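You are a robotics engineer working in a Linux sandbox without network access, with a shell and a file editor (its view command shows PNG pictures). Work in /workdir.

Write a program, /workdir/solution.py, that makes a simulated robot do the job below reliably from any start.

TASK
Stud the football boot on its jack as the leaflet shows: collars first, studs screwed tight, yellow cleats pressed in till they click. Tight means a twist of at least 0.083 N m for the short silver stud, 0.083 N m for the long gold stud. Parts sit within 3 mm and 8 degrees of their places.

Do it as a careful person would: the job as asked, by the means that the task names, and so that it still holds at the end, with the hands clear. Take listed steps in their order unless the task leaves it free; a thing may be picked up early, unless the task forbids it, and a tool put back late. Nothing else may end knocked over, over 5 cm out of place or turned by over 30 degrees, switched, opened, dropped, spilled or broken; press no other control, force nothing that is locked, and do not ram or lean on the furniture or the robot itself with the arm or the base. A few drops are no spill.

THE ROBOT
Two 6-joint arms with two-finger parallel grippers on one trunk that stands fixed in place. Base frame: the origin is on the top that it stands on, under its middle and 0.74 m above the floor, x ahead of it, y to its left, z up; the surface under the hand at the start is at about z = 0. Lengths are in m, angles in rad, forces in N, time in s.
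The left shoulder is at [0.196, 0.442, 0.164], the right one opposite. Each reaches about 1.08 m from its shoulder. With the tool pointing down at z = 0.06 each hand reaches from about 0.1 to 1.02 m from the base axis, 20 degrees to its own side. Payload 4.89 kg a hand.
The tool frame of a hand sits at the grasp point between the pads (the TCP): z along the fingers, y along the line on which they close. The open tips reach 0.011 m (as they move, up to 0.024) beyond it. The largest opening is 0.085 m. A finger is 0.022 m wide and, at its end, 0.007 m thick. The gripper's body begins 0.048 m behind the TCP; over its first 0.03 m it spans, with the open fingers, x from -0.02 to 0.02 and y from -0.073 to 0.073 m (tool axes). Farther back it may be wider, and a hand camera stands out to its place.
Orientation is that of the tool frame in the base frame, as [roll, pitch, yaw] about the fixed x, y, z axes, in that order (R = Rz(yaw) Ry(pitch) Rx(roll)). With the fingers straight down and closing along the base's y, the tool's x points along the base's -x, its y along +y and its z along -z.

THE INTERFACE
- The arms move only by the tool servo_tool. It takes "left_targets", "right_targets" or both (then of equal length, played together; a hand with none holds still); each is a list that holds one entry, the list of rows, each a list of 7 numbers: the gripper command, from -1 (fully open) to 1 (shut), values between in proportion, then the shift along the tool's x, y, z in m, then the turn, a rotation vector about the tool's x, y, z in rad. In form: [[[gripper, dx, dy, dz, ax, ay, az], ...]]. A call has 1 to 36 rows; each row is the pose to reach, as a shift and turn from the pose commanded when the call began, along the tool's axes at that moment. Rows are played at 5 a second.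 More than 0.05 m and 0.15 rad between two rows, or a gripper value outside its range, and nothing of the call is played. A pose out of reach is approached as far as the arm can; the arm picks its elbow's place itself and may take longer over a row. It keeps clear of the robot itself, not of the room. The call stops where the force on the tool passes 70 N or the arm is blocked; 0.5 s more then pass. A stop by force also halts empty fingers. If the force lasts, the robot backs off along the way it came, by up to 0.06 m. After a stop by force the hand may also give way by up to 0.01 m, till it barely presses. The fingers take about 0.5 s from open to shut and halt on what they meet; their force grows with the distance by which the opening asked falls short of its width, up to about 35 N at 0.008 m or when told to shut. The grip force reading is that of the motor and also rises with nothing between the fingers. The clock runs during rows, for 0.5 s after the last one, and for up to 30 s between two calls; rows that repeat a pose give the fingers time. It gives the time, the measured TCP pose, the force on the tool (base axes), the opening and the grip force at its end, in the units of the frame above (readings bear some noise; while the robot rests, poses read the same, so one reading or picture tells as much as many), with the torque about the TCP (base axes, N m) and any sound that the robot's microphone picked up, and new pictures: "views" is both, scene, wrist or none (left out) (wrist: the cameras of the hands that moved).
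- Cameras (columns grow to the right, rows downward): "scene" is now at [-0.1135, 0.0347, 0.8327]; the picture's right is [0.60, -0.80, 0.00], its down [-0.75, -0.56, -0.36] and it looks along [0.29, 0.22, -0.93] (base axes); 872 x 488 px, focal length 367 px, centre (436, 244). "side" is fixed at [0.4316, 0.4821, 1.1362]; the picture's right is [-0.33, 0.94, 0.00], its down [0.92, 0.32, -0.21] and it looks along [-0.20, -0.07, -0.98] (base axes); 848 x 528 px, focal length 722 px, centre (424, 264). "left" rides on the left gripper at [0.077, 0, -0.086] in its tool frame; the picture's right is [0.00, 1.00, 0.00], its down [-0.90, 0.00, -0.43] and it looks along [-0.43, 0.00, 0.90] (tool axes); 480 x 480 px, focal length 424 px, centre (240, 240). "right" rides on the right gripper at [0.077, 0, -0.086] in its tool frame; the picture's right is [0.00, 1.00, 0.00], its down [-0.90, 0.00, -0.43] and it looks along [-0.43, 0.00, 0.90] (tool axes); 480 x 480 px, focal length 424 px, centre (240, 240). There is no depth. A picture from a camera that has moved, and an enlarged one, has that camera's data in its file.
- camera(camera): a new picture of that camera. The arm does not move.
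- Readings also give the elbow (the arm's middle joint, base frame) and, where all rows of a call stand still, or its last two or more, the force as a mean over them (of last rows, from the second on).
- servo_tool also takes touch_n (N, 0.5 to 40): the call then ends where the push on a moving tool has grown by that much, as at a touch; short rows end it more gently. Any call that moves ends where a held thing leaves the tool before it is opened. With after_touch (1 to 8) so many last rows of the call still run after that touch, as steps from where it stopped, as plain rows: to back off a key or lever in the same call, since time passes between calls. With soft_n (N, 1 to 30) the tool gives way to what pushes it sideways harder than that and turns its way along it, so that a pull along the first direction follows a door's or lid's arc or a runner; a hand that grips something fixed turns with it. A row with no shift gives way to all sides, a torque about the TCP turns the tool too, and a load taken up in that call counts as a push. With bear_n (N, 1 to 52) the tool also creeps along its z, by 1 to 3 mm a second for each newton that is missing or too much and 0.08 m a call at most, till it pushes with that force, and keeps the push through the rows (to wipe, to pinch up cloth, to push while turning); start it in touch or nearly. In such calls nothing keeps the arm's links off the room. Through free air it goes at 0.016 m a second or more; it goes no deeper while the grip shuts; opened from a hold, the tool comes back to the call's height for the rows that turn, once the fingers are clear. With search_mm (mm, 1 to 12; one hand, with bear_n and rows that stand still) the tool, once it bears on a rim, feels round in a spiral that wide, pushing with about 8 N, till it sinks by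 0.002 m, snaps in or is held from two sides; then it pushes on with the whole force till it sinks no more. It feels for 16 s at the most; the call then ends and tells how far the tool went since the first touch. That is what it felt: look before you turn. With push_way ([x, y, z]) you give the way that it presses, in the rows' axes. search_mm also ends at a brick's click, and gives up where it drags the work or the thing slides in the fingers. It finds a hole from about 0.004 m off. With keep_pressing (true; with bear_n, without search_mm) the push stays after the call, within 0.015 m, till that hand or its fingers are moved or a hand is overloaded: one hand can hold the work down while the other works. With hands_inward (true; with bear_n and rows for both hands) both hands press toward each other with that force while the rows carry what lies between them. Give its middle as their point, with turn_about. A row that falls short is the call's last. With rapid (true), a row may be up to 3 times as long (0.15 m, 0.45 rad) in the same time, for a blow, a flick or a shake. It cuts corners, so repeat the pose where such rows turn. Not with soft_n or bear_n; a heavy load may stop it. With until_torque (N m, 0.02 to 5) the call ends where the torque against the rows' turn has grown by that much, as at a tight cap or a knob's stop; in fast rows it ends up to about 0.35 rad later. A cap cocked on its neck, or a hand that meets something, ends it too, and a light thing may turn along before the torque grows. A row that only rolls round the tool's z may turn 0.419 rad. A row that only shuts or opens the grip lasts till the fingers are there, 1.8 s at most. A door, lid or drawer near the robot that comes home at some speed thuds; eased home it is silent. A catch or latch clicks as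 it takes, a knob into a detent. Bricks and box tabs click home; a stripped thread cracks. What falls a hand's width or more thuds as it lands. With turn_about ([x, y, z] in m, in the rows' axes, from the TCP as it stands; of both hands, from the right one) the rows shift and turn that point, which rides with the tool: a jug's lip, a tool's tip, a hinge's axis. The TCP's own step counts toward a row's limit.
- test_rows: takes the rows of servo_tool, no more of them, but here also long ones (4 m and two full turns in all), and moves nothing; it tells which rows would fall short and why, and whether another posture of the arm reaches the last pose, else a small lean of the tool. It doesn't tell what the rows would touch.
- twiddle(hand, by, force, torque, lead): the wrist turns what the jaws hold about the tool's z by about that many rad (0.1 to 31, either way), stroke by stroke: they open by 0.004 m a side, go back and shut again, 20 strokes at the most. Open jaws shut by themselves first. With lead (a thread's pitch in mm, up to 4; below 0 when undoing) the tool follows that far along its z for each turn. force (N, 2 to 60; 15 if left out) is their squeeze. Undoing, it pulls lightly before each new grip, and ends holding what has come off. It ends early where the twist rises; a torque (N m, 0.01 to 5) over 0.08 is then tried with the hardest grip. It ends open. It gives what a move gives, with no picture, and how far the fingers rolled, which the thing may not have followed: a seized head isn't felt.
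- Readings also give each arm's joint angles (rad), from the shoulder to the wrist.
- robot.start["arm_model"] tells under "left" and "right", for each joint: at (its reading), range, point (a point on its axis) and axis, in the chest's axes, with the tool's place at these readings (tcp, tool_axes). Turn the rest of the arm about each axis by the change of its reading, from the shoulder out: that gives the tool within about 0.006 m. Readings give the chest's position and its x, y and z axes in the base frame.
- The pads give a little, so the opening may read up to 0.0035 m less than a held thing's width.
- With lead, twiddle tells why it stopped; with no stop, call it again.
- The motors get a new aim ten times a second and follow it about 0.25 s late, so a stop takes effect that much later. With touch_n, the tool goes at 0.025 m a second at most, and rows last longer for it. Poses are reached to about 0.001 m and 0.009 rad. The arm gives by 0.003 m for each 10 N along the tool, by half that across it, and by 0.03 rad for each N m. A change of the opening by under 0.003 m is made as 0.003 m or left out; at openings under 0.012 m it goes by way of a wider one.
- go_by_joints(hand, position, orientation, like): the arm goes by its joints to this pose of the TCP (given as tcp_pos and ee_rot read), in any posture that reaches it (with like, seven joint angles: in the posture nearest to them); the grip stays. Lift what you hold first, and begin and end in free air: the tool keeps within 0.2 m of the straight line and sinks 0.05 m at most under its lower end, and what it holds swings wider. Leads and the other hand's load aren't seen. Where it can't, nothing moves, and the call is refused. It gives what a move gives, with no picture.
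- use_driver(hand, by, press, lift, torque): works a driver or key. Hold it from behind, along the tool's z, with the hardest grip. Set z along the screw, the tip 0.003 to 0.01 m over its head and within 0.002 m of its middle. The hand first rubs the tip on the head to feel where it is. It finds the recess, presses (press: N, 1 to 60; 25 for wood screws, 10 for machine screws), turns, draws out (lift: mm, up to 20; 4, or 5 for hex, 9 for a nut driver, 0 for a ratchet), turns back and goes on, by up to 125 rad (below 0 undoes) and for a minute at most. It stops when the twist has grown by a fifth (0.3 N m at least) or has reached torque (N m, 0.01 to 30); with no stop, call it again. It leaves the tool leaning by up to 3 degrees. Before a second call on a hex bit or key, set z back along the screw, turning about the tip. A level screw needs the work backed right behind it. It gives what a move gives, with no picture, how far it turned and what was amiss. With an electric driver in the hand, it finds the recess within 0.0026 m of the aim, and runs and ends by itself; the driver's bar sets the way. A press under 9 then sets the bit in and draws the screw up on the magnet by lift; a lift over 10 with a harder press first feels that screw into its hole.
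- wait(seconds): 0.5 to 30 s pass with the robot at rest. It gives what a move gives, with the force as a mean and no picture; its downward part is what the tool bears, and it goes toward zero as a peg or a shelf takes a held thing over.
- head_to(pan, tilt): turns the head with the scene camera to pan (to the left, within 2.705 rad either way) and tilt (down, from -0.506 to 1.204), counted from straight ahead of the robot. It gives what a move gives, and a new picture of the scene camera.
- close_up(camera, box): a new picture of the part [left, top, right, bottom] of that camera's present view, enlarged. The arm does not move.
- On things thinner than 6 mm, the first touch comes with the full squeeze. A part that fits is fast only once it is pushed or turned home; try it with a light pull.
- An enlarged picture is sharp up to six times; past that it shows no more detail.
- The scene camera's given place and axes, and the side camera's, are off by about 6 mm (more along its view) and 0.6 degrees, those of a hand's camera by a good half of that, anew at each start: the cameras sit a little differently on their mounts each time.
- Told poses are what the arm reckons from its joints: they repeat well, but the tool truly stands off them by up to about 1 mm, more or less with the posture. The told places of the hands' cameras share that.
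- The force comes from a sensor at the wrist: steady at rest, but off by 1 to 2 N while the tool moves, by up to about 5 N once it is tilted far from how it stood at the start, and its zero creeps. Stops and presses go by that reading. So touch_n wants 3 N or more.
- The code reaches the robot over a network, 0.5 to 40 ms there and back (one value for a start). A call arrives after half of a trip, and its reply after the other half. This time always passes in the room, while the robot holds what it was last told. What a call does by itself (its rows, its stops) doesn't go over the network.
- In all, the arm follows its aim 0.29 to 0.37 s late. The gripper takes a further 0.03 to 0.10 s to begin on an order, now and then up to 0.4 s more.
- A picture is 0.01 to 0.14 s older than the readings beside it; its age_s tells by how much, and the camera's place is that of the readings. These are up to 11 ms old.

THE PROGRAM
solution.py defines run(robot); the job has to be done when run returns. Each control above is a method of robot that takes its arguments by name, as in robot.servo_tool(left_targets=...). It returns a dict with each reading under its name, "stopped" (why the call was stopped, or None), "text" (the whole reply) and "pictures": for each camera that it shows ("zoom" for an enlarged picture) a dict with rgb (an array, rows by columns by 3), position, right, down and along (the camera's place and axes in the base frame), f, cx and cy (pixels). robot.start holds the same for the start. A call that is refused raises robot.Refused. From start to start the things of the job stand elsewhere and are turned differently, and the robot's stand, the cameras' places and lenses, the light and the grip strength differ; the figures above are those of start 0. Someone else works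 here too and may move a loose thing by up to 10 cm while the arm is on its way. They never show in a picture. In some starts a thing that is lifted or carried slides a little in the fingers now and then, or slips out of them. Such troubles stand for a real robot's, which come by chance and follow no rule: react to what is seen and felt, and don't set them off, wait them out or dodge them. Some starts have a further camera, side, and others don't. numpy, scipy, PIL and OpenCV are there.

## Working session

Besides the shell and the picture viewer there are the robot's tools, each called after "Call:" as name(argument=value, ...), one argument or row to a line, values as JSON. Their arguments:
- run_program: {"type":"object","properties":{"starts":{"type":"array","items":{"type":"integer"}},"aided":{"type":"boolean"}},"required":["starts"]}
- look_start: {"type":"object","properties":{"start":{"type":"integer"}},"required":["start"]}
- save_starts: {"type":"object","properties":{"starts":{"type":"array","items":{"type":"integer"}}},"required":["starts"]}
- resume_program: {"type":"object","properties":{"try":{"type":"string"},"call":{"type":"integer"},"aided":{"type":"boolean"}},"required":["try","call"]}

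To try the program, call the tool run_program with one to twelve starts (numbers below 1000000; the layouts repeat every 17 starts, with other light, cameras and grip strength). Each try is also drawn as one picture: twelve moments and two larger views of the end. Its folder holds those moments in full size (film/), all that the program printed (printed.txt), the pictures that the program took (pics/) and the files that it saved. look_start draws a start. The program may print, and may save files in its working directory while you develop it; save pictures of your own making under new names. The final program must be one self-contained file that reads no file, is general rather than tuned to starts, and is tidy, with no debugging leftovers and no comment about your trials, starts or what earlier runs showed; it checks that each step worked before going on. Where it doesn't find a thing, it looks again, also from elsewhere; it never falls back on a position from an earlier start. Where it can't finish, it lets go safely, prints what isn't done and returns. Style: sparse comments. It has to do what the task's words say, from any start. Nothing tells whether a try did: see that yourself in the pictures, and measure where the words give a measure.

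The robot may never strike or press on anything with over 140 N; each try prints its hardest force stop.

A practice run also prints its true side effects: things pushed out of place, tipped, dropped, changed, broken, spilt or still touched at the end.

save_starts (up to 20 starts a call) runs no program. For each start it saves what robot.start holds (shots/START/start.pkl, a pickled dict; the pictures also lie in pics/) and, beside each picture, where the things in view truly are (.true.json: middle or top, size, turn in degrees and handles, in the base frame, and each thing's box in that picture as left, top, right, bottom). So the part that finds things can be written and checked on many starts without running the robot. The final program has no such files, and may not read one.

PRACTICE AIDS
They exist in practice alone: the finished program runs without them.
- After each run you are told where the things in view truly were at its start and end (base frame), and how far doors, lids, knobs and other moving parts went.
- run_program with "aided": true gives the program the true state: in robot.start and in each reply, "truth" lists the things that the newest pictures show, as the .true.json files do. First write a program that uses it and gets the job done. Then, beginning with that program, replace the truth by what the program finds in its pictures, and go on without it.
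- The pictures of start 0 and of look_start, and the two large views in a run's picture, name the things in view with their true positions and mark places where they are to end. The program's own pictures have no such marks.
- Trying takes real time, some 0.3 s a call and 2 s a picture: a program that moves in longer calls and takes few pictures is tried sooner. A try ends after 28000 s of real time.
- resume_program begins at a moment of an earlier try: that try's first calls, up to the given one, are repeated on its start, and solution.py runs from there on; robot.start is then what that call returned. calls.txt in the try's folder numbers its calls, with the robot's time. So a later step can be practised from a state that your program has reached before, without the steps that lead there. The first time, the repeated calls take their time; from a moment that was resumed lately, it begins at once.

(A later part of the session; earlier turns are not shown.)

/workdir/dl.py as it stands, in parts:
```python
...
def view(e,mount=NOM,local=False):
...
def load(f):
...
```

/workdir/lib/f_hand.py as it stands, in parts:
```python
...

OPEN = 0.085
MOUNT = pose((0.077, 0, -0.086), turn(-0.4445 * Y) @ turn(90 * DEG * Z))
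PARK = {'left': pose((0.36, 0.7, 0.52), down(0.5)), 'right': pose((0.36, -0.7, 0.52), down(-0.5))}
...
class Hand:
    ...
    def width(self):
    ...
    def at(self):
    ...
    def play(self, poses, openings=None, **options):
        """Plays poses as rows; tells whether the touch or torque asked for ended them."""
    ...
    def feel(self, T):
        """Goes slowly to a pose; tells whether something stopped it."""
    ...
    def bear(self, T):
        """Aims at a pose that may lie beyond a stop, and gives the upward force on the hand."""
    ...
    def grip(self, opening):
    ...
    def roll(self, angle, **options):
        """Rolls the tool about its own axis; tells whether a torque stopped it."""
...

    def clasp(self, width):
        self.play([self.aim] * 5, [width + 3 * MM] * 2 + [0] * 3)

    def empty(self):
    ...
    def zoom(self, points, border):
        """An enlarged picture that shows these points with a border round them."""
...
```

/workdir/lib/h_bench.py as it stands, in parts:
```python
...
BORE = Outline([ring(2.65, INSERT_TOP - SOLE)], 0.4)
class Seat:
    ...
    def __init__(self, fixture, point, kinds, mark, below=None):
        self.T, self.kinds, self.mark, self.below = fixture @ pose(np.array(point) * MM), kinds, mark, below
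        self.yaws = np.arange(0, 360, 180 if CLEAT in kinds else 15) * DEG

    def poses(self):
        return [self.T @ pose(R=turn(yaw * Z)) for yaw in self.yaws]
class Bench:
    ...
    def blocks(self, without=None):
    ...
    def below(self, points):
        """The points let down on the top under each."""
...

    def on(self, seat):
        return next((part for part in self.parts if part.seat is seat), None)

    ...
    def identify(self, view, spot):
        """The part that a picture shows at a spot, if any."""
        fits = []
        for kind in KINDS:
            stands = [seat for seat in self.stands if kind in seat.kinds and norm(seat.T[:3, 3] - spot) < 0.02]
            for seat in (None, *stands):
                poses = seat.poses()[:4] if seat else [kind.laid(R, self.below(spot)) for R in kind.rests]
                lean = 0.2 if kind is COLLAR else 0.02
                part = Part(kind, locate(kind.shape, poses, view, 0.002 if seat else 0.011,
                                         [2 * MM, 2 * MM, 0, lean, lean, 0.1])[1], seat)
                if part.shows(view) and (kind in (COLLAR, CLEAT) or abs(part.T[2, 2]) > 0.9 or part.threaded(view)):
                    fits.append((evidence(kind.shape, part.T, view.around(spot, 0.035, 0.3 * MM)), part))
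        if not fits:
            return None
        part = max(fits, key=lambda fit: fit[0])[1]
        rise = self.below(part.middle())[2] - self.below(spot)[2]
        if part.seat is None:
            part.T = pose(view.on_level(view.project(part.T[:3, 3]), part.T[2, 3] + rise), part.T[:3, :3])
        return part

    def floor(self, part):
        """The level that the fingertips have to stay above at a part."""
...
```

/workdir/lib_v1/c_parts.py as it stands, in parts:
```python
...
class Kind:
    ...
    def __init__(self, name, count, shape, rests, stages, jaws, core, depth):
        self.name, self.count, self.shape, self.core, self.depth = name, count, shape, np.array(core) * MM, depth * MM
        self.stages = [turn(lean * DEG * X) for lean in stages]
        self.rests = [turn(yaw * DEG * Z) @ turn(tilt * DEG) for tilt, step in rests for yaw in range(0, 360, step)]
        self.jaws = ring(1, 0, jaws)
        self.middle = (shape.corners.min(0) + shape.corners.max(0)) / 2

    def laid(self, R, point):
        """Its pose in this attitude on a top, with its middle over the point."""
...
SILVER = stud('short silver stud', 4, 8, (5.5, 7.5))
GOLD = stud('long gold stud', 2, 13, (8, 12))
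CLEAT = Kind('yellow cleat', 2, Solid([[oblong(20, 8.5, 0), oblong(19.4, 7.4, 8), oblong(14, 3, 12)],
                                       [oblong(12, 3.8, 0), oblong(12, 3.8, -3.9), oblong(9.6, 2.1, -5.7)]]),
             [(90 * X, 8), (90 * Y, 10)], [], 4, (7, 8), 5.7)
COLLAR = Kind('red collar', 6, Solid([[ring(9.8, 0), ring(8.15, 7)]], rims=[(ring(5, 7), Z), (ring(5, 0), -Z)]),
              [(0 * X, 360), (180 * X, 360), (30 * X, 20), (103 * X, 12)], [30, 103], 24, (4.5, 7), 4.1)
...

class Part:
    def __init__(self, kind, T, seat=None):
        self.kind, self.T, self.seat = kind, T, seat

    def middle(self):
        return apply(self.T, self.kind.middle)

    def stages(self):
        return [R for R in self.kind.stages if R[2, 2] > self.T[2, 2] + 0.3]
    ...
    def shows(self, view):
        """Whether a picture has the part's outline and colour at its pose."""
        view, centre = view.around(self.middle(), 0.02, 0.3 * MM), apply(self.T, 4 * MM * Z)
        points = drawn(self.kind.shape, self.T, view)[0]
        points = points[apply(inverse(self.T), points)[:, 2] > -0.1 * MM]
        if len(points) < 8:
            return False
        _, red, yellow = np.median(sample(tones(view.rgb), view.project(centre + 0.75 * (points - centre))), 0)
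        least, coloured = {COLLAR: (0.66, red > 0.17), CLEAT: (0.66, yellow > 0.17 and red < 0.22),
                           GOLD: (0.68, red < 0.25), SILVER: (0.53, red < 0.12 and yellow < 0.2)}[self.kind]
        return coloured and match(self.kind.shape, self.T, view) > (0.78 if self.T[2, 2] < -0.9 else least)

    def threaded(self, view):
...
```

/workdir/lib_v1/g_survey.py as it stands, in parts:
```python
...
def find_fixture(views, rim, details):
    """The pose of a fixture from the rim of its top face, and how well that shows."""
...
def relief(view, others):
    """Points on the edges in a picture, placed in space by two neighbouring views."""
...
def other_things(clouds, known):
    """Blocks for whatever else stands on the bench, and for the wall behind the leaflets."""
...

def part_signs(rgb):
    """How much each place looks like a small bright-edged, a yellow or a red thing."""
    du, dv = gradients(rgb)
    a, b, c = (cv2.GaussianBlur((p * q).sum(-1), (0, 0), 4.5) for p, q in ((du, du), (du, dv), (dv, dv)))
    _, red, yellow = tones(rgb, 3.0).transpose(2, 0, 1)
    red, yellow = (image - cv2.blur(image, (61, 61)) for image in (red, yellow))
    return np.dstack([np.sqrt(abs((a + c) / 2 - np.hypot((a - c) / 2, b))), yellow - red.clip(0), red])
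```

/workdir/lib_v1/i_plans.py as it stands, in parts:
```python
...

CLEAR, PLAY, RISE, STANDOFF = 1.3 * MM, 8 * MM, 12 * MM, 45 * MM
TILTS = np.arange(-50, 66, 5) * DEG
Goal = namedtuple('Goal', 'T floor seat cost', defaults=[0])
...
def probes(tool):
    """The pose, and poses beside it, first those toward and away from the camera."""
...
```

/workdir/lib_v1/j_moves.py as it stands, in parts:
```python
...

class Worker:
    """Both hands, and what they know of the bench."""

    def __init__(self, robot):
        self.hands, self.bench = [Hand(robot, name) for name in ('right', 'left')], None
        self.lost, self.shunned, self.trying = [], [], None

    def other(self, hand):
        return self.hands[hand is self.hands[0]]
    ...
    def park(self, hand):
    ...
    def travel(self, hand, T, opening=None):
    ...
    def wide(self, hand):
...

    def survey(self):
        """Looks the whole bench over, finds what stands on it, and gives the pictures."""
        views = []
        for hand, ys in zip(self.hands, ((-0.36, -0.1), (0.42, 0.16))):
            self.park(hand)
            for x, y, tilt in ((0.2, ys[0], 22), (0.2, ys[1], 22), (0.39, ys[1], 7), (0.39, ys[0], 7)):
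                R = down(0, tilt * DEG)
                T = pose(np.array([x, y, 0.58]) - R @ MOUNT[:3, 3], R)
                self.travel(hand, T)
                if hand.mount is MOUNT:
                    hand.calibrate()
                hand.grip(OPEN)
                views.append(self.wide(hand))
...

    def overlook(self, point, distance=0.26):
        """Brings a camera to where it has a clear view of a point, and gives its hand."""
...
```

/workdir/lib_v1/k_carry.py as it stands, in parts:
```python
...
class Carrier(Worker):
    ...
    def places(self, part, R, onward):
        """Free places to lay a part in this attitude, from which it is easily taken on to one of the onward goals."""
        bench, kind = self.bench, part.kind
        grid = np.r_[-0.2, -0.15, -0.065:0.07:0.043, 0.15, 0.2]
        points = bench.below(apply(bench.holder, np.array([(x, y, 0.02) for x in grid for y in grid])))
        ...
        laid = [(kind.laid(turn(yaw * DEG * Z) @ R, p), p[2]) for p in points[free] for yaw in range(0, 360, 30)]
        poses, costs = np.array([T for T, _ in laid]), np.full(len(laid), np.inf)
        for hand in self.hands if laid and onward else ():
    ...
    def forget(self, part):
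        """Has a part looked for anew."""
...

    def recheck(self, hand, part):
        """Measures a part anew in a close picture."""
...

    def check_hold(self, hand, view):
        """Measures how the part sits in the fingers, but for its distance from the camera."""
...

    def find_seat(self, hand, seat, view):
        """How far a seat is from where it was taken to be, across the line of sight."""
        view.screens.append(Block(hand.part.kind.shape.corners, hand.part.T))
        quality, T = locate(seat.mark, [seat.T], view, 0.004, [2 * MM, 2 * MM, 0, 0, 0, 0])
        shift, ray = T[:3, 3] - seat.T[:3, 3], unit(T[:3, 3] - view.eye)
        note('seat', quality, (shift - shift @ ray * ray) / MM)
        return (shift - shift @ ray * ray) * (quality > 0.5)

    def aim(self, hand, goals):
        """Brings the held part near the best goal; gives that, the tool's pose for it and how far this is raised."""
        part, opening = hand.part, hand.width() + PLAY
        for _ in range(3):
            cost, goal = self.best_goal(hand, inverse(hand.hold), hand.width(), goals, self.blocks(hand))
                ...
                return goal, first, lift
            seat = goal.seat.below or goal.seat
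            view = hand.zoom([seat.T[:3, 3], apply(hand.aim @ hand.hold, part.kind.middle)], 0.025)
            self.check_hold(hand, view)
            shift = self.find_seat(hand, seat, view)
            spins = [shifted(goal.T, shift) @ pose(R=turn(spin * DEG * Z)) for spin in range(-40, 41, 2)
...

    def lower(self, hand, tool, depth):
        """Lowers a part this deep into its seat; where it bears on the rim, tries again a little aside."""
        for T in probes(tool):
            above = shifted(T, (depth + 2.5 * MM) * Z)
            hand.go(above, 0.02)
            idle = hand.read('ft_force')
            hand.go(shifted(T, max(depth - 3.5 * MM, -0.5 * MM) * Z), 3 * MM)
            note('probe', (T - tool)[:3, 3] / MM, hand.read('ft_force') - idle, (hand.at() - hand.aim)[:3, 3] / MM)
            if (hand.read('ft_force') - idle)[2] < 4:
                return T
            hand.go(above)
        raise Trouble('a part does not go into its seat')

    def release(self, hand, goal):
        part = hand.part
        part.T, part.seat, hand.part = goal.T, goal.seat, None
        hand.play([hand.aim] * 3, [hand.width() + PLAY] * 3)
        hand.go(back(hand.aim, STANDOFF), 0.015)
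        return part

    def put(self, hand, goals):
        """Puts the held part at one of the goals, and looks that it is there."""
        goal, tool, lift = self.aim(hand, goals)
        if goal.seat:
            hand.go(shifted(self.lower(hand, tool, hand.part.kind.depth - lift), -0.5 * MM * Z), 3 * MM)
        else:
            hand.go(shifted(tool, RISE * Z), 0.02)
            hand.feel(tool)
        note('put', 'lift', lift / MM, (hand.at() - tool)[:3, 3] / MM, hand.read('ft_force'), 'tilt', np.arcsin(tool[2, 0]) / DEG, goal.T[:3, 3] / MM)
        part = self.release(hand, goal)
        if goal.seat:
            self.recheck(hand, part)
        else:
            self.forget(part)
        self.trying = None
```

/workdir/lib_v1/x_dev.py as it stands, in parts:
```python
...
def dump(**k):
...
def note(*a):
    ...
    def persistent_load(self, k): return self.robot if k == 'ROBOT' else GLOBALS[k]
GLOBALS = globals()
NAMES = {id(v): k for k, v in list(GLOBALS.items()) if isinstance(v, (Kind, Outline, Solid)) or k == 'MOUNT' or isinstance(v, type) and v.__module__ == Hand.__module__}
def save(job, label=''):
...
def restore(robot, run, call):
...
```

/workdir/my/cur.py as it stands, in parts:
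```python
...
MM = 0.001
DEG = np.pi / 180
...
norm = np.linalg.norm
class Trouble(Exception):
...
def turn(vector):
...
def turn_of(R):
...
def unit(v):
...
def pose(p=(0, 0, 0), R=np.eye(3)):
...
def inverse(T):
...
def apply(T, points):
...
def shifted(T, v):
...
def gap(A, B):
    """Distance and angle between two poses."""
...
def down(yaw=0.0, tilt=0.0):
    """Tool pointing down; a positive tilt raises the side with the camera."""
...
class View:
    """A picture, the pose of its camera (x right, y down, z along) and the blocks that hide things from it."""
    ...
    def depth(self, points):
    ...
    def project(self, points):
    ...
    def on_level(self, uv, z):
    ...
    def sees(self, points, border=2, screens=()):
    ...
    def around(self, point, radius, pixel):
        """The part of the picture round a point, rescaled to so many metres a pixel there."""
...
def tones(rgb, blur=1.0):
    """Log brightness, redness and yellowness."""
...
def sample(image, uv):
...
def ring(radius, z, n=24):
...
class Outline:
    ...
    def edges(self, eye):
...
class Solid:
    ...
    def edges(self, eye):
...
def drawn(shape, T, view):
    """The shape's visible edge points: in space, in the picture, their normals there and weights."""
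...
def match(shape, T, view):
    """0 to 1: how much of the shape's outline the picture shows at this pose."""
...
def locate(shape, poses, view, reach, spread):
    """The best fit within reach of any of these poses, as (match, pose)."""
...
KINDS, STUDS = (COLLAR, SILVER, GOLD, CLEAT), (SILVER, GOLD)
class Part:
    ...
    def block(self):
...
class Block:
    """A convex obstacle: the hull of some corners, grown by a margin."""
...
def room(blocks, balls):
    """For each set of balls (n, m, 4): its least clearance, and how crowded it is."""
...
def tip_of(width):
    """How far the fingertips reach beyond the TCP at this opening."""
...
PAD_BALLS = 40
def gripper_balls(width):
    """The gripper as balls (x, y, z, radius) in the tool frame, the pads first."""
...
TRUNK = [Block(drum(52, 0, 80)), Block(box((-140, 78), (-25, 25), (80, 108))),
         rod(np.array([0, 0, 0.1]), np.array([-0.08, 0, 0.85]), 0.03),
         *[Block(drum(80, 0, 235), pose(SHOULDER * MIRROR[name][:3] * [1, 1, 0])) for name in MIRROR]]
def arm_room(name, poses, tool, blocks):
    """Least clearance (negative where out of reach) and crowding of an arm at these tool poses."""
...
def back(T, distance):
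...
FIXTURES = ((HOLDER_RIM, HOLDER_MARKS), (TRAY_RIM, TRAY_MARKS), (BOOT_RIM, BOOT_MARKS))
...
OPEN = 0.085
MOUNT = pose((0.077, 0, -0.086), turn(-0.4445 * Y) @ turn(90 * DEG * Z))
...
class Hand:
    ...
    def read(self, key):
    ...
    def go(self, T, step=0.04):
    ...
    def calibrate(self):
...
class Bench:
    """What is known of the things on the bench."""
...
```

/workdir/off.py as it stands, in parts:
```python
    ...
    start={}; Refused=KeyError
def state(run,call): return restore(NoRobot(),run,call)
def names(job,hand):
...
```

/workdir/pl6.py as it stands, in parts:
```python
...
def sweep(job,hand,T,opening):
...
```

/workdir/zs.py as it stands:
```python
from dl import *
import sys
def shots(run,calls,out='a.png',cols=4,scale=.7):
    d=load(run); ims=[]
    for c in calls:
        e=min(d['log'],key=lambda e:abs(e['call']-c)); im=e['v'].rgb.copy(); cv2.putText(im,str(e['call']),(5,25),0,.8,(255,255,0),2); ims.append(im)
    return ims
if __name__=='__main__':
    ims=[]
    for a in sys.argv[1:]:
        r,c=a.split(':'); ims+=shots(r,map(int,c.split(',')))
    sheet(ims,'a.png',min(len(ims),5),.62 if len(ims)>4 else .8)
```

```bash
cd /workdir && python3 - <<'E'
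def sub(f,a,b):
    s=open('lib/'+f).read(); assert s.count(a)==1,(f,a[:60],s.count(a)); open('lib/'+f,'w').write(s.replace(a,b))
sub('c_parts.py','''        view, centre = view.around(self.middle(), 0.02, 0.3 * MM), apply(self.T, 4 * MM * Z)
        points = drawn(self.kind.shape, self.T, view)[0]
        points = points[apply(inverse(self.T), points)[:, 2] > -0.1 * MM]
        if len(points) < 8:
            return False
        _, red, yellow = np.median(sample(tones(view.rgb), view.project(centre + 0.75 * (points - centre))), 0)
        least, coloured = {COLLAR: (0.66, red > 0.17), CLEAT: (0.66, yellow > 0.17 and red < 0.22),
                           GOLD: (0.68, red < 0.25), SILVER: (0.53, red < 0.12 and yellow < 0.2)}[self.kind]
        return coloured and match(self.kind.shape, self.T, view) > (0.78 if self.T[2, 2] < -0.9 else least)
''','''        view, shape, centre = view.around(self.middle(), 0.02, 0.3 * MM), self.kind.shape, apply(self.T, 4 * MM * Z)
        points = shape.edges(apply(inverse(self.T), view.eye))[0]
        points = apply(self.T, points[points[:, 2] > -0.1 * MM])
        seen = view.sees(points)
        if seen.mean() < 0.5:
            return False
        colours = sample(tones(view.rgb), view.project(centre + 0.75 * (points[seen] - centre)))
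        red, yellow = np.median(colours[:, 1]), np.quantile(colours[:, 2], 0.8)
        least, coloured = {COLLAR: (0.66, red > 0.17), CLEAT: (0.66, yellow > 0.2 and red < 0.22),
                           GOLD: (0.64, yellow > 0.2 and red < 0.25), SILVER: (0.53, yellow < 0.2 and red < 0.12)}[self.kind]
        fit = match(shape, self.T, view)
        beside = np.mean([match(shape, shifted(self.T, step), view) for step in ring(1.5 * MM, 0, 5)])
        STAT.append((self.kind.name[:7], round(float(self.T[2, 2]), 1), fit, fit - beside, red, yellow, seen.mean()))
        return coloured and fit > max(0.78 if self.T[2, 2] < -0.9 else least, beside + 0.0)
''')
sub('c_parts.py','class Part:','STAT = []\nclass Part:')
sub('h_bench.py','''            stands = [seat for seat in self.stands if kind in seat.kinds and norm(seat.T[:3, 3] - spot) < 0.02]
            for seat in (None, *stands):
                poses = seat.poses()[:4] if seat else [kind.laid(R, self.below(spot)) for R in kind.rests]
                lean = 0.2 if kind is COLLAR else 0.02
                part = Part(kind, locate(kind.shape, poses, view, 0.002 if seat else 0.011,
                                         [2 * MM, 2 * MM, 0, lean, lean, 0.1])[1], seat)
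''','''            seats = [seat for seat in self.stands + self.seats
                     if kind in seat.kinds and kind is not COLLAR and norm(seat.T[:3, 3] - spot) < 0.02]
            for seat in (None, *seats):
                poses = [kind.laid(R, self.below(spot)) for R in kind.rests]
                if seat:
                    poses = [shifted(T, 3 * MM * Z * bool(seat.below)) for T in seat.poses()[:4]]
                part = Part(kind, locate(kind.shape, poses, view, 0.002 if seat else 0.011, kind.spread)[1], seat)
''')
sub('c_parts.py','''        self.jaws = ring(1, 0, jaws)
''','''        self.jaws = ring(1, 0, jaws)
        self.spread = [2 * MM, 2 * MM, 0, *[0.2 * (len(stages) > 1)] * 2, 0.1]
''')
E
cat > id5.py <<'E'
from off import *
import dl
from multiprocessing import Pool
NAME={'short silver stud':SILVER,'long gold stud':GOLD,'yellow cleat':CLEAT,'red stud collar':COLLAR}
def blk(dct):
    b=Block.__new__(Block); b.__dict__.update(dct); return b
def work(run):
    import glob
    c0=min(int(f.split('_')[-1][:-4]) for f in glob.glob(f'runs/{run}/state_*.pkl'))
    b=state(run,c0).bench; d=dl.load(run); out=[]
    for s in b.seats: s.mark=BORE
    for e in d['log']:
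        if e['box'] is None or not e['screens'] or len(e['screens'])<20: continue
        v=View(e['v'].rgb,e['T'],e['f'],e['centre'],[blk(x) for x in e['screens']])
        uv=np.array(v.rgb.shape[1::-1])/2
        spot=v.on_level(uv,.006); lv=b.below(spot+.015*Z)[2]; spot=v.on_level(uv,lv+.006)
        if v.depth(spot)<.185 or e['tool'][2,3]>.19 and v.depth(spot)>.3 and b.below(v.on_level(uv,.124))[2]>.1: continue
        tr=[x for x in e['truth'] or [] if x['name'] in NAME and norm(np.array(x['centre'])-spot)<.013]
        v.screens=[k for k in v.screens if (k.high-k.low).max()>.03 or k.high[2]<.022 and k.low[2]<.001 and (k.high-k.low)[2]>.015]
        del cur.STAT[:]
        p=b.identify(v,spot)
        if p: p.shows(v)
        good=(not tr and not p) or (tr and p and p.kind is NAME[tr[0]['name']] and norm(p.middle()-tr[0]['centre'])<.004)
        out.append((run,e['call'],bool(good),tr and (tr[0]['name'][:7],tr[0]['tilt']),p and cur.STAT[-1],[s for s in cur.STAT if tr and s[0]==NAME[tr[0]['name']].name[:7]]))
    return out
if __name__=='__main__':
    R=sum(Pool(2).map(work,sys.argv[1:]),[]); pickle.dump(R,open('my/id5.pkl','wb'))
    f=lambda s:s and (s[0],s[1],*[round(float(x),2) for x in s[2:]])
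    for r in R:
        if not r[2]: print(r[:4],f(r[4]),[f(s) for s in r[5]])
    print(len(R),sum(r[2] for r in R))
    for k in ('short s','long go','yellow ','red col'):
        a=np.array([r[4][2:] for r in R if r[2] and r[4] and r[4][0]==k]); print(k,len(a),'min',a.min(0).round(2),'q10',np.quantile(a,.1,axis=0).round(2),'max',a.max(0).round(2))
E
sed -i 's/^def state(run,call)/cur.INSERT=cur.BORE\ndef state(run,call)/' off.py; time python3 id5.py 021_start7 021_start0 021_start4 021_start10 020_start14 020_start4
```

```text
('021_start7', 94, False, []) ('red col', -0.4, 0.71, 0.19, 0.54, 0.29, 1.0) []
('021_start7', 272, False, []) ('red col', -0.3, 0.71, 0.13, 0.52, 0.29, 1.0) []
('021_start0', 75, False, ('red stu', 0)) ('red col', 0.9, 0.82, 0.18, 0.66, 0.4, 1.0) [('red col', 0.9, 0.8, 0.17, 0.66, 0.4, 0.98), ('red col', 0.9, 0.82, 0.18, 0.66, 0.4, 1.0)]
('021_start0', 149, False, ('long go', 90)) None [('long go', 0.0, 0.84, 0.3, 0.15, 0.65, 1.0)]
('021_start0', 204, False, ('yellow ', 91)) None [('yellow ', 0.0, 0.83, 0.37, -0.0, 0.18, 1.0)]
('021_start0', 332, False, ('short s', 90)) None [('short s', 0.0, 0.65, 0.24, 0.0, 0.06, 1.0)]
('021_start4', 75, False, ('red stu', 0)) ('red col', 0.8, 0.83, 0.16, 0.24, 0.4, 1.0) [('red col', 0.8, 0.83, 0.16, 0.24, 0.4, 1.0), ('red col', 0.8, 0.83, 0.16, 0.24, 0.4, 1.0)]
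('021_start10', 76, False, ('red stu', 0)) ('red col', 0.8, 0.81, 0.16, 0.59, 0.37, 1.0) [('red col', 0.8, 0.81, 0.16, 0.59, 0.37, 1.0), ('red col', 0.8, 0.81, 0.16, 0.59, 0.37, 1.0)]
('020_start14', 75, False, ('red stu', 0)) ('red col', 0.9, 0.82, 0.19, 0.65, 0.43, 1.0) [('red col', 0.9, 0.81, 0.18, 0.65, 0.44, 0.96), ('red col', 0.9, 0.82, 0.19, 0.65, 0.43, 1.0)]
('020_start4', 75, False, ('red stu', 0)) ('red col', 0.8, 0.83, 0.16, 0.32, 0.39, 1.0) [('red col', 0.8, 0.83, 0.16, 0.32, 0.39, 1.0), ('red col', 0.8, 0.83, 0.16, 0.32, 0.39, 1.0)]
293 283
short s 50 min [ 0.59  0.14 -0.03  0.    1.  ] q10 [ 0.6   0.19 -0.02  0.02  1.  ] max [0.95 0.41 0.02 0.1  1.  ]
long go 25 min [ 0.77  0.3  -0.03  0.48  1.  ] q10 [0.84 0.32 0.01 0.5  1.  ] max [0.88 0.37 0.17 0.72 1.  ]
yellow  27 min [ 0.82  0.22 -0.    0.41  1.  ] q10 [0.83 0.31 0.   0.48 1.  ] max [0.9  0.39 0.12 0.91 1.  ]
red col 34 min [0.88 0.21 0.29 0.2  0.78] q10 [0.89 0.22 0.33 0.24 0.78] max [0.93 0.32 0.84 0.45 1.  ]
real	6m57.423s
user	13m35.840s
sys	0m3.089s
```

```bash
cd /workdir && python3 zs.py 021_start0:204,149 021_start7:94,272 021_start0:75; grep -n "" runs/021_start0/notes.txt | sed -n 52,84p
```

```text
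52:169 pick right cost 4.90 tilt -39.58 w 20.00 19.10 [-1.4,0.1,1.1]
53:173 put lift 0.00 [-0.7,0.2,0.4] [0.1,0.1,1.4] tilt -40.01 [363.1,-15.9,20.3]
54:175 STATE  t 293.00
55:177 found yellow  [363.7,-18.1,20.2] lean 90.07 False
56:177 STATE  t 296.30
57:177 --- yellow cleat [363.7,-18.1,20.2] direct 0
58:180 recheck yellow  0.80 [-0.3,0.7,0.] 0.81
59:184 pick right cost 5.13 tilt 65.87 w 20.00 19.10 [-0.7,-0.4,1.8]
60:187 hold 0.73 [-0.3,0.1,-0.2] [1.,-1.6,0.7] 19.10
61:187 seat 0.93 [0.9,-0.2,-0.2]
62:189 probe [0.,0.,0.] [0.5,-0.2,0.4] [-0.1,-0.,0.4]
63:190 put lift 3.73 [0.,0.1,-0.1] [-0.4,-0.4,0.6] tilt -23.23 [404.6,-14.9,15.8]
64:193 recheck yellow  0.88 [-0.1,1.1,-0.] 5.79
65:193 STATE  t 325.60
66:193 --- yellow cleat [417.1,97.7,4.2] relay 0
67:195 recheck yellow  0.85 [0.5,0.2,0.] 2.54
68:195 TROUBLE a yellow cleat is not where it should be
69:195 STATE  t 331.20
70:299 found yellow  [417.4,98.1,4.2] lean 90.30 False
71:299 STATE  t 480.60
72:299 --- short silver stud [459.8,69.7,6.5] relay 0
73:302 recheck short s 0.70 [0.7,0.5,-0.] 2.19
74:306 pick right cost 4.27 tilt 8.30 w 19.65 16.80 [0.4,0.,0.8]
75:310 put lift 0.00 [0.3,0.5,0.2] [-0.1,-0.2,0.3] tilt 9.89 [193.6,-104.8,6.8]
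76:312 STATE  t 508.50
77:314 found short s [193.2,-105.2,6.5] lean 90.81 False
78:314 STATE  t 510.40
79:314 --- short silver stud [467.3,-47.1,6.5] relay 0
80:317 recheck short s 0.67 [0.9,0.3,0.] 1.39
81:321 pick right cost 3.98 tilt 16.01 w 15.00 14.80 [0.3,0.2,0.]
82:325 put lift 0.00 [0.2,-0.3,-0.3] [0.4,-0.1,-0.3] tilt 14.97 [407.6,-104.3,22.7]
83:327 STATE  t 535.40
84:329 found short s [407.9,-105.,22.5] lean 90.59 False
```

View /workdir/my/a.png

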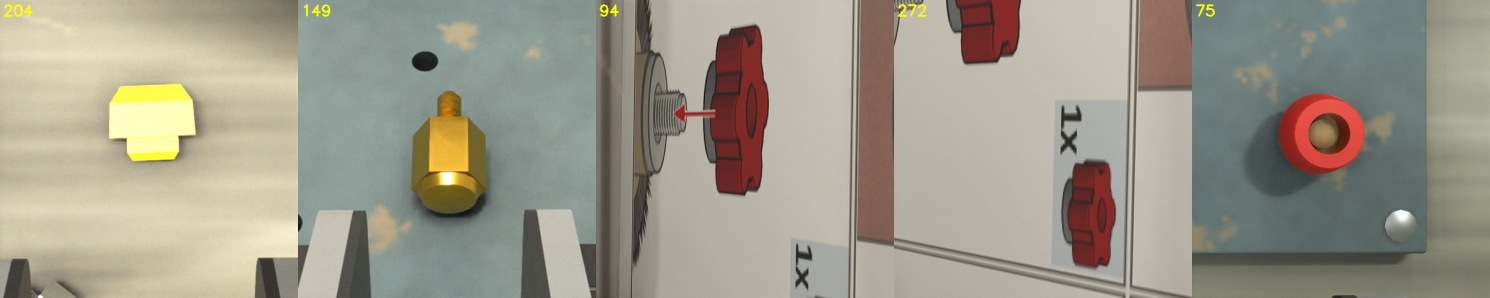

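```bash
cd /workdir && python3 - <<'E'
def sub(f,a,b):
    s=open('lib/'+f).read(); assert s.count(a)==1,(f,a[:60],s.count(a)); open('lib/'+f,'w').write(s.replace(a,b))
sub('c_parts.py','''{COLLAR: (0.66, red > 0.17), CLEAT: (0.66, yellow > 0.2 and red < 0.22),
                           GOLD: (0.64, yellow > 0.2 and red < 0.25), SILVER: (0.53, yellow < 0.2 and red < 0.12)}[self.kind]''',
'''{COLLAR: (0.72, red > 0.15), CLEAT: (0.7, yellow > 0.05 and red < 0.22),
                           GOLD: (0.66, yellow > 0.2 and red < 0.25), SILVER: (0.53, yellow < 0.2 and red < 0.12)}[self.kind]''')
sub('c_parts.py',"        STAT.append((self.kind.name[:7], round(float(self.T[2, 2]), 1), fit, fit - beside, red, yellow, seen.mean()))\n","        self.stat = (fit, fit - beside, red, yellow, seen.mean())  # DEV\n")
sub('c_parts.py','beside + 0.0','beside + 0.09')
sub('c_parts.py','STAT = []\n','')
sub('j_moves.py',open('lib/j_moves.py').read().split('    def survey(self):')[1].split('    def overlook')[0],'''
        """Finds the fixtures and whatever else stands on the bench, and gives the pictures."""
        views = self.sweep(SWEEPS)
        fits = [find_fixture(views[::3], *shapes) for shapes in FIXTURES]
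        note('fixtures', *[float(q) for q, _ in fits])
        if min(quality for quality, _ in fits) < 0.6:
            raise Trouble('the holder, the tray or the boot was not found')
        bench = Bench(*[T for _, T in fits])
        ys = [T[1, 3] for _, T in fits]
        if min(ys) - 0.24 < min(SWEEPS):
            views += self.sweep([min(ys) - 0.3])
        clouds = [relief(views[i], views[i + 1:i + 3]) for i in range(0, len(views), 3)]
        bench.others = other_things(clouds, [*TRUNK, *bench.fixtures]) + [fence(min(ys) - 0.42, -1), fence(max(ys) + 0.42, 1)]
        self.bench = bench
        return [view for i, view in enumerate(views) if i % 3 != 1]

''')
sub('j_moves.py','    def survey(self):','''    def sweep(self, ys, steps=(1, 2), xs=(0.2, 0.39)):
        """Pictures from high over these strips of the bench, each with neighbours a step aside."""
        views = []
        for k, y in enumerate(ys):
            hand = self.hands[y > 0]
            for x in xs[::(-1) ** k]:
                R = down(0, (22 if x < 0.3 else 7) * DEG)
                T = pose(np.array([x, y, 0.58]) - R @ MOUNT[:3, 3], R)
                self.travel(hand, T, OPEN)
                if hand.mount is MOUNT:
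                    hand.calibrate()
                views.append(self.wide(hand))
                for step in (np.sign(0.3 - x) * X, -np.sign(y) * Y)[:len(steps)]:
                    hand.go(shifted(T, 0.06 * step))
                    views.append(self.wide(hand))
        return views

    def survey(self):''')
sub('j_moves.py','''def sweep(self, ys, steps=(1, 2), xs=(0.2, 0.39)):
        """Pictures from high over these strips of the bench, each with neighbours a step aside."""''','''def sweep(self, ys, xs=(0.2, 0.39), neighbours=2):
        """Pictures from high over these strips of the bench, each with its neighbours from a step aside."""''')
sub('j_moves.py','[:len(steps)]','[:neighbours]')
sub('j_moves.py','class Worker:','SWEEPS = (0.42, 0.16, -0.1, -0.36)\n\n\nclass Worker:')
sub('g_survey.py','def part_signs(rgb):','''def fence(y, side):
    """A block for what may stand beyond the part of the bench that was surveyed."""
    return Block([(x, y + far, z) for x, z in ((0.13, 0), (0.25, 0.28), (1, 0.28), (1, 0)) for far in (0, side)])


def part_signs(rgb):''')
E
grep -n "BENCH" lib/*.py | head
```

```text
lib/e_fixtures.py:18:BENCH = ((-0.05, 0.75), (-0.65, 0.75))
lib/g_survey.py:37:    grid = ground(*BENCH, step, rim.points[0, 2])
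lib/g_survey.py:124:    wall = max([tent.high[0] for tent in tents] or [BENCH[0][1]]) / MM
lib/h_bench.py:66:        for grid, screens in ((ground(*BENCH, 1.25 * MM, 0.02), self.others + self.upper),
```

```bash
cd /workdir && python3 - <<'E'
def sub(f,a,b):
    s=open('lib/'+f).read(); assert s.count(a)==1,(f,a[:60],s.count(a)); open('lib/'+f,'w').write(s.replace(a,b))
def swap(f,start,end,new):
    s=open('lib/'+f).read(); i=s.index(start); j=s.index(end,i) if end else len(s); open('lib/'+f,'w').write(s[:i]+new+s[j:])
sub('j_moves.py','''        views = self.sweep(SWEEPS)
''','''        self.park(self.hands[0])
        self.park(self.hands[1])
        views = self.sweep(SWEEPS)
''')
sub('h_bench.py','''        self.yaws = np.arange(0, 360, 180 if CLEAT in kinds else 15) * DEG
''','''        self.yaws = np.arange(0, 360, 180 if CLEAT in kinds else 15) * DEG
        self.fast = False
''')
sub('h_bench.py','''    def on(self, seat):''','''    def free_points(self, part):
        """Points on and round the holder where a part can be laid."""
        grid = np.r_[-0.2, -0.15, -0.065:0.07:0.043, 0.15, 0.2]
        points = self.below(apply(self.holder, np.array([(x, y, 0.02) for x in grid for y in grid])))
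        balls = np.c_[points + 0.03 * Z, np.full(len(points), 0.026)][:, None].repeat(PAD_BALLS + 1, 1)
        free = (room(self.blocks(part), balls)[0] > 0) & (points[:, 0] > 0.12) & (points[:, 2] < 0.02)
        return [p for p in points[free] if all(norm(seat.T[:3, 3] - p) > 0.015 for seat in self.stands)]

    def on(self, seat):''')
swap('k_carry.py',"        bench, kind = self.bench, part.kind\n        grid","        poses, costs = np.array","""        kind = part.kind
        laid = [(kind.laid(turn(yaw * DEG * Z) @ R, p), p[2]) for p in self.bench.free_points(part) for yaw in range(0, 360, 30)]
""")
swap('k_carry.py','    def recheck(','    def check_hold','''    def recheck(self, hand, part, view=None):
        """Measures a part anew in a close picture."""
        view = view or hand.zoom(part.middle(), 0.03)
        view.screens += self.bench.blocks(part)
        spins = (0,) if part.kind is COLLAR else range(-30, 30, 10) if part.seat and part.kind in STUDS else (0, -8, 8)
        poses = [pose(part.T[:3, 3], turn(spin * DEG * Z) @ part.T[:3, :3]) for spin in spins]
        seen = Part(part.kind, locate(part.kind.shape, poses, view, 0.005, part.kind.spread)[1])
        astray = part.seat and (norm((seen.T - part.seat.T)[:2, 3]) > 2.5 * MM or seen.T[2, 2] < 0.985)
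        shown = seen.shows(view)
        note('recheck', part.kind.name[:7], np.round(np.multiply(getattr(seen, 'stat', 0), 100)), (seen.T - part.T)[:3, 3] / MM, gap(seen.T, part.T)[1] / DEG)
        if astray or not shown:
            self.forget(part)
            raise Trouble(f'a {part.kind.name} is not where it should be')
        part.T = seen.T

    def take(self, part, goals, **ways):
        """Shuts a hand on a part; gives that hand, or None if no grasp suits the goals."""
        plan = self.plan(part, goals, **ways)
        for _ in range(4):
            if plan is None:
                return None
            hand, before = plan.hand, back(part.T @ plan.grasp, STANDOFF)
            self.trying = (hand.name, part.T @ plan.grasp)
            self.travel(hand, before, plan.width + PLAY)
            self.trying = None
            self.recheck(hand, part)
            plan = self.plan(part, goals, **ways)
            if plan and plan.hand is hand and np.dot(gap(before, back(part.T @ plan.grasp, STANDOFF)), (1, 0.05)) < 0.03:
                break
        else:
            raise Trouble('no steady grasp')
        tool = part.T @ plan.grasp
        self.trying = (hand.name, tool)
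        self.travel(hand, back(tool, STANDOFF), plan.width + PLAY)
        hand.go(back(tool, 0.018), 0.015)
        if hand.feel(tool):
            if gap(hand.at(), tool)[0] > 3 * MM:
                raise Trouble('the fingers met something')
            hand.go(shifted(hand.aim, MM * Z))
        hand.clasp(plan.width)
        note('pick', hand.name, 'cost', plan.cost, 'tilt', np.arcsin(tool[2, 0]) / DEG, 'w', plan.width / MM, hand.width() / MM, hand.read('ft_force'))
        if hand.empty():
            raise Trouble('the fingers shut on nothing')
        hand.part, hand.hold, hand.source = part, inverse(hand.at()) @ part.T, Goal(part.T, self.bench.floor(part), part.seat)
        hand.hold[1, 3], part.seat, self.trying = inverse(plan.grasp)[1, 3], None, None
        return hand

''')
swap('k_carry.py','    def find_seat(','    def aim','''    def find_seat(self, hand, seat, view):
        """How far a seat is from where it was taken to be, across the line of sight."""
        view.screens.append(hand.part.block())
        place = seat.below or seat
        quality, T = locate(seat.mark, [place.T], view, 0.003, [2 * MM, 2 * MM, 0, 0, 0, 0])
        shift, ray = T[:3, 3] - place.T[:3, 3], unit(T[:3, 3] - view.eye)
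        note('seat', quality, (shift - shift @ ray * ray) / MM)
        if seat.below:
            self.recheck(hand, self.bench.on(seat.below), view)
        return (shift - shift @ ray * ray) * (quality > 0.6)

''')
sub('k_carry.py','''            seat = goal.seat.below or goal.seat
            view = hand.zoom([seat.T[:3, 3], apply(hand.aim @ hand.hold, part.kind.middle)], 0.025)
            self.check_hold(hand, view)
            shift = self.find_seat(hand, seat, view)''','''            view = hand.zoom([goal.T[:3, 3], apply(hand.aim @ hand.hold, part.kind.middle)], 0.025)
            self.check_hold(hand, view)
            shift = self.find_seat(hand, goal.seat, view)''')
swap('k_carry.py','    def lower(',None,'''    def lower(self, hand, tool, depth):
        """Lowers a part this deep into its seat; where it bears on the rim, tries again a little aside."""
        for T in probes(tool):
            above = shifted(T, (depth + 2.5 * MM) * Z)
            hand.go(above, 0.02)
            idle = hand.bear(above)
            push = hand.bear(shifted(T, max(depth - 3.5 * MM, -0.5 * MM) * Z)) - idle
            note('probe', (T - tool)[:3, 3] / MM, push, (hand.at() - hand.aim)[:3, 3] / MM)
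            if push < 4:
                return T
            hand.go(above)
        raise Trouble('a part does not go into its seat')

    def release(self, hand, goal):
        part = hand.part
        part.T, part.seat, hand.part = goal.T, goal.seat, None
        hand.grip(hand.width() + PLAY)
        hand.go(back(hand.aim, STANDOFF), 0.015)
        return part

    def put(self, hand, goals):
        """Puts the held part at one of the goals, and looks that it is there."""
        goal, tool, lift = self.aim(hand, goals)
        if goal.seat:
            hand.bear(shifted(self.lower(hand, tool, hand.part.kind.depth - lift), -0.5 * MM * Z))
        else:
            hand.go(shifted(tool, RISE * Z), 0.015)
            hand.feel(tool)
        note('put', 'lift', lift / MM, (hand.at() - tool)[:3, 3] / MM, hand.read('ft_force'), 'tilt', np.arcsin(tool[2, 0]) / DEG, goal.T[:3, 3] / MM)
        part = self.release(hand, goal)
        if goal.seat:
            self.recheck(hand, part)
        else:
            self.forget(part)
        self.trying = None
        return part
''')
sub('f_hand.py','''    def clasp(self, width):''','''    def lift(self):
        self.go(shifted(self.aim, RISE * Z), 6 * MM)

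    def clasp(self, width):''')
sub('f_hand.py','OPEN = 0.085\n','OPEN, RISE = 0.085, 0.012\n')
sub('i_plans.py','CLEAR, PLAY, RISE, STANDOFF = 1.3 * MM, 8 * MM, 12 * MM, 45 * MM','CLEAR, PLAY, STANDOFF = 1.3 * MM, 8 * MM, 45 * MM')
E
git --version 2>/dev/null; mv lib/l_job.py lib_v1/l_job_old.py
cat > lib/l_fit.py <<'E'


# --------------------------------------------------------------- fastening

TIGHT, FLAT = 0.083, 60 * DEG
UPRIGHT = dict(tilts=[0])


class Fitter(Carrier):
    pass
E
cat > lib/m_job.py <<'E'


class Job(Fitter):
    pass
E
cat > lib/x_e1.py <<'E'

import traceback
INSERT = BORE
def run(robot):
    job = restore(robot, '021_start4', 519); b = job.bench
    try:
        for k in range(3):
            seats = [s for s in b.seats[6:10] if not b.on(s)]
            part = [p for p in b.parts if p.kind is SILVER and p.seat in b.stands][0]
            goals = job.goals(seats, part)
            hand = job.take(part, goals, tilts=[0], jaws=SILVER.jaws[1::2]); hand.lift()
            goal, tool, _ = job.aim(hand, goals)
            upright = turn(np.cross(tool[:3, 2], -Z)) @ tool[:3, :3]
            tip = -hand.part.kind.depth * Z
            tool = pose(apply(goal.T, tip) - upright @ apply(hand.hold, tip), upright)
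            rolls = np.arange(-350, 351, 10) * DEG
            stuck = arm_room(hand.name, [tool @ pose(R=turn(a * Z)) for a in rolls], gripper_balls(0.02), job.blocks(hand))[0] < MM
            low, high = rolls[stuck & (rolls < 0)].max() + 15 * DEG, rolls[stuck & (rolls > 0)].min() - 15 * DEG
            note('rolls', low / DEG, high / DEG)
            def ang(): return turn_of(upright.T @ hand.at()[:3, :3])[2]
            def log(tag): note(tag, 'z', (hand.at() - tool)[:3, 3] / MM, 'F', hand.read('ft_force') - idle, 'T', int((hand.read('ft_torque')[2] - zero) * 1000), 'w', hand.width() / MM, 'a %.2f' % ang(), str(hand.reading['stopped'])[:20], *[l for l in hand.reading['text'].split('\n') if 'hear' in l])
            hand.go(shifted(tool, RISE * Z), 0.02)
            ts = []
            for _ in range(10 if k == 0 else 4):
                hand.bear(hand.aim); ts.append(hand.read('ft_torque')[2])
            note('zero', np.array(ts) * 1000); zero = np.mean(ts); idle = hand.read('mean force')
            for z in (7, 6, 5, 4, 3, 2) if k == 0 else (2.5,):
                hand.bear(shifted(tool, z * MM * Z)); log('down%s' % z)
            hand.bear(shifted(tool, 8 * MM * Z)); log('pull')
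            hand.bear(shifted(tool, 2.5 * MM * Z)); log('down')
            angle = 0
            for a in (0.3, 0.6, 0.6):
                if angle + a > high: break
                hand.roll(a); angle += a; log('rolled')
                P = hand.aim
                hand.bear(shifted(P, 5.5 * MM * Z)); log('pull')
                hand.bear(P)
            hand.bear(shifted(hand.aim, 2 * MM * Z)); log('ease')
            hand.part = None; part.T, part.seat = goal.T, goal.seat
            planes = []
            def plane():
                T = hand.at(); planes.append((*T[:2, 1], T[:2, 1] @ (T - goal.T)[:2, 3]))
            plane(); turned = angle
            z = goal.T[2, 3] + tip_of(0.013) + 2.3 * MM
            def regrip(angle):
                A = np.vstack([planes[-4:], [(0.2, 0, 0), (0, 0.2, 0)]])
                axis = goal.T[:2, 3] + np.linalg.lstsq(A[:, :2], A[:, 2], rcond=None)[0]
                hand.grip(0.0195)
                step = (angle - low) // FLAT * FLAT
                hand.roll(-step); angle -= step
                hand.go(pose([*axis, z], upright @ turn(angle * Z)))
                hand.clasp(0.013); log('clasp'); plane()
                return angle
            for _ in range(14):
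                angle = regrip(angle)
                stopped = hand.roll(high - angle, until_torque=0.06); log('stroke'); plane()
                a = angle + (ang() - angle + 0.2) % (2 * np.pi) - 0.2; turned += a - angle; angle = a
                if stopped: break
            note('turned', turned)
            if high - angle < 1.2: angle = regrip(angle)
            for _ in range(9):
                hand.play([hand.aim @ pose(R=turn(0.1 * Z))] * 2); angle += 0.1; log('tight')
                ts = []
                for _ in range(2): hand.play([hand.aim]); ts.append(hand.read('ft_torque')[2] - zero)
                note('   ', np.array(ts) * 1000, hand.width() / MM)
                if hand.width() > (0.0142, 0.0135, 0.0135)[k]: break
            hand.grip(0.0195); hand.go(back(hand.aim, STANDOFF)); job.recheck(hand, part); hand.go(back(hand.aim, -STANDOFF))
            def align(angle):
                d = (turn_of((upright @ turn(angle * Z)).T @ (part.T[:3, :3] @ np.diag([1, -1, -1])))[2] + FLAT / 2) % FLAT - FLAT / 2
                note('align', d); hand.roll(d); return angle + d
            angle = align(angle)
            if k == 2:
                angle = regrip(angle)
                hand.roll(2 * FLAT); log('fast'); hand.play([hand.aim]); log('rest'); angle += 2 * FLAT
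                hand.grip(0.0195); hand.go(back(hand.aim, STANDOFF)); job.recheck(hand, part); hand.go(back(hand.aim, -STANDOFF))
                angle = align(angle)
            if angle - low < 1.5: hand.roll(FLAT); angle += FLAT
            hand.clasp(0.013); log('clasp')
            for _ in range(14):
                hand.play([hand.aim @ pose(R=turn(-0.05 * Z))] * 2); log('undo')
            hand.grip(0.0195); hand.go(back(hand.aim, STANDOFF)); job.recheck(hand, part)
    except Exception:
        traceback.print_exc()
    dump()
E
sed -i 's/^GLOBALS = globals()/INSERT = BORE\nGLOBALS = globals()/; s/^NAMES = {id(v): k for k, v in list(GLOBALS.items()) if /NAMES = {id(v): k for k, v in list(GLOBALS.items()) if k != "INSERT" if /' lib/x_dev.py; python3 mk.py x_dev.py x_e1.py; sed -n 515,522p runs/021_start4/calls.txt | cut -c1-150
```

```text
1665 lines
515 894.8 s servo_tool
516 895.8 s servo_tool
517 897.2 s servo_tool
518 898.9 s servo_tool
519 898.9 s close_up
520 901.3 s servo_tool
521 904.6 s servo_tool
522 904.6 s close_up
```

Call:
resume_program(
  try="021_start4",
  call=519,
  aided=true,
)

```text
start 4: the program ran to its end; ended at 1434 s after 373 calls; force stops 0; side effects: none; picture: runs/022_start4/film.png
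truly, at the start (base frame, m): red stud collar middle [0.335, 0.24, 0.02], turned -90.0 degrees; red stud collar middle [0.336, 0.29, 0.02], turned -86.0 degrees; red stud collar middle [0.351, 0.34, 0.015], turned -85.0 degrees; red stud collar middle [0.372, 0.247, 0.012], turned -107.0 degrees; red stud collar middle [0.395, 0.29, 0.02], turned -90.0 degrees; red stud collar middle [0.395, 0.34, 0.02], turned -90.0 degrees; short silver stud middle [0.256, -0.21, 0.006], turned 65.0 degrees; short silver stud middle [0.243, 0.053, 0.006], turned -64.0 degrees; short silver stud middle [0.308, -0.042, 0.006], turned -49.0 degrees; short silver stud middle [0.551, -0.177, 0.006], turned -169.0 degrees; long gold stud middle [0.19, 0.082, 0.006], turned 112.0 degrees; long gold stud middle [0.53, -0.226, 0.006], turned -8.0 degrees; yellow cleat middle [0.584, -0.267, 0.004], turned -77.0 degrees; yellow cleat middle [0.471, -0.033, 0.004], turned 162.0 degrees; leaflet middle [0.619, 0.067, 0.133], turned -91.0 degrees; small brush wheel middle [0.395, -0.405, 0.017], turned -90.0 degrees
truly, at the end (base frame, m): red stud collar middle [0.379, 0.024, 0.122], turned -48.0 degrees; red stud collar middle [0.385, -0.026, 0.122], turned -23.0 degrees; red stud collar middle [0.431, 0.024, 0.122], turned 9.0 degrees; red stud collar middle [0.428, -0.026, 0.122], turned -179.0 degrees; red stud collar middle [0.388, 0.134, 0.122], turned -131.0 degrees; red stud collar middle [0.422, 0.134, 0.122], turned -102.0 degrees; short silver stud middle [0.335, -0.239, 0.016], turned 90.0 degrees; short silver stud middle [0.379, 0.024, 0.125], turned 178.0 degrees; short silver stud middle [0.385, -0.026, 0.125], turned 62.0 degrees; short silver stud middle [0.431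, 0.024, 0.128], turned 131.0 degrees; long gold stud middle [0.335, -0.19, 0.019], turned -60.0 degrees; long gold stud middle [0.395, -0.19, 0.019], turned 91.0 degrees; yellow cleat middle [0.455, -0.214, 0.019], turned -91.0 degrees; leaflet middle [0.619, 0.067, 0.133], turned -91.0 degrees
```

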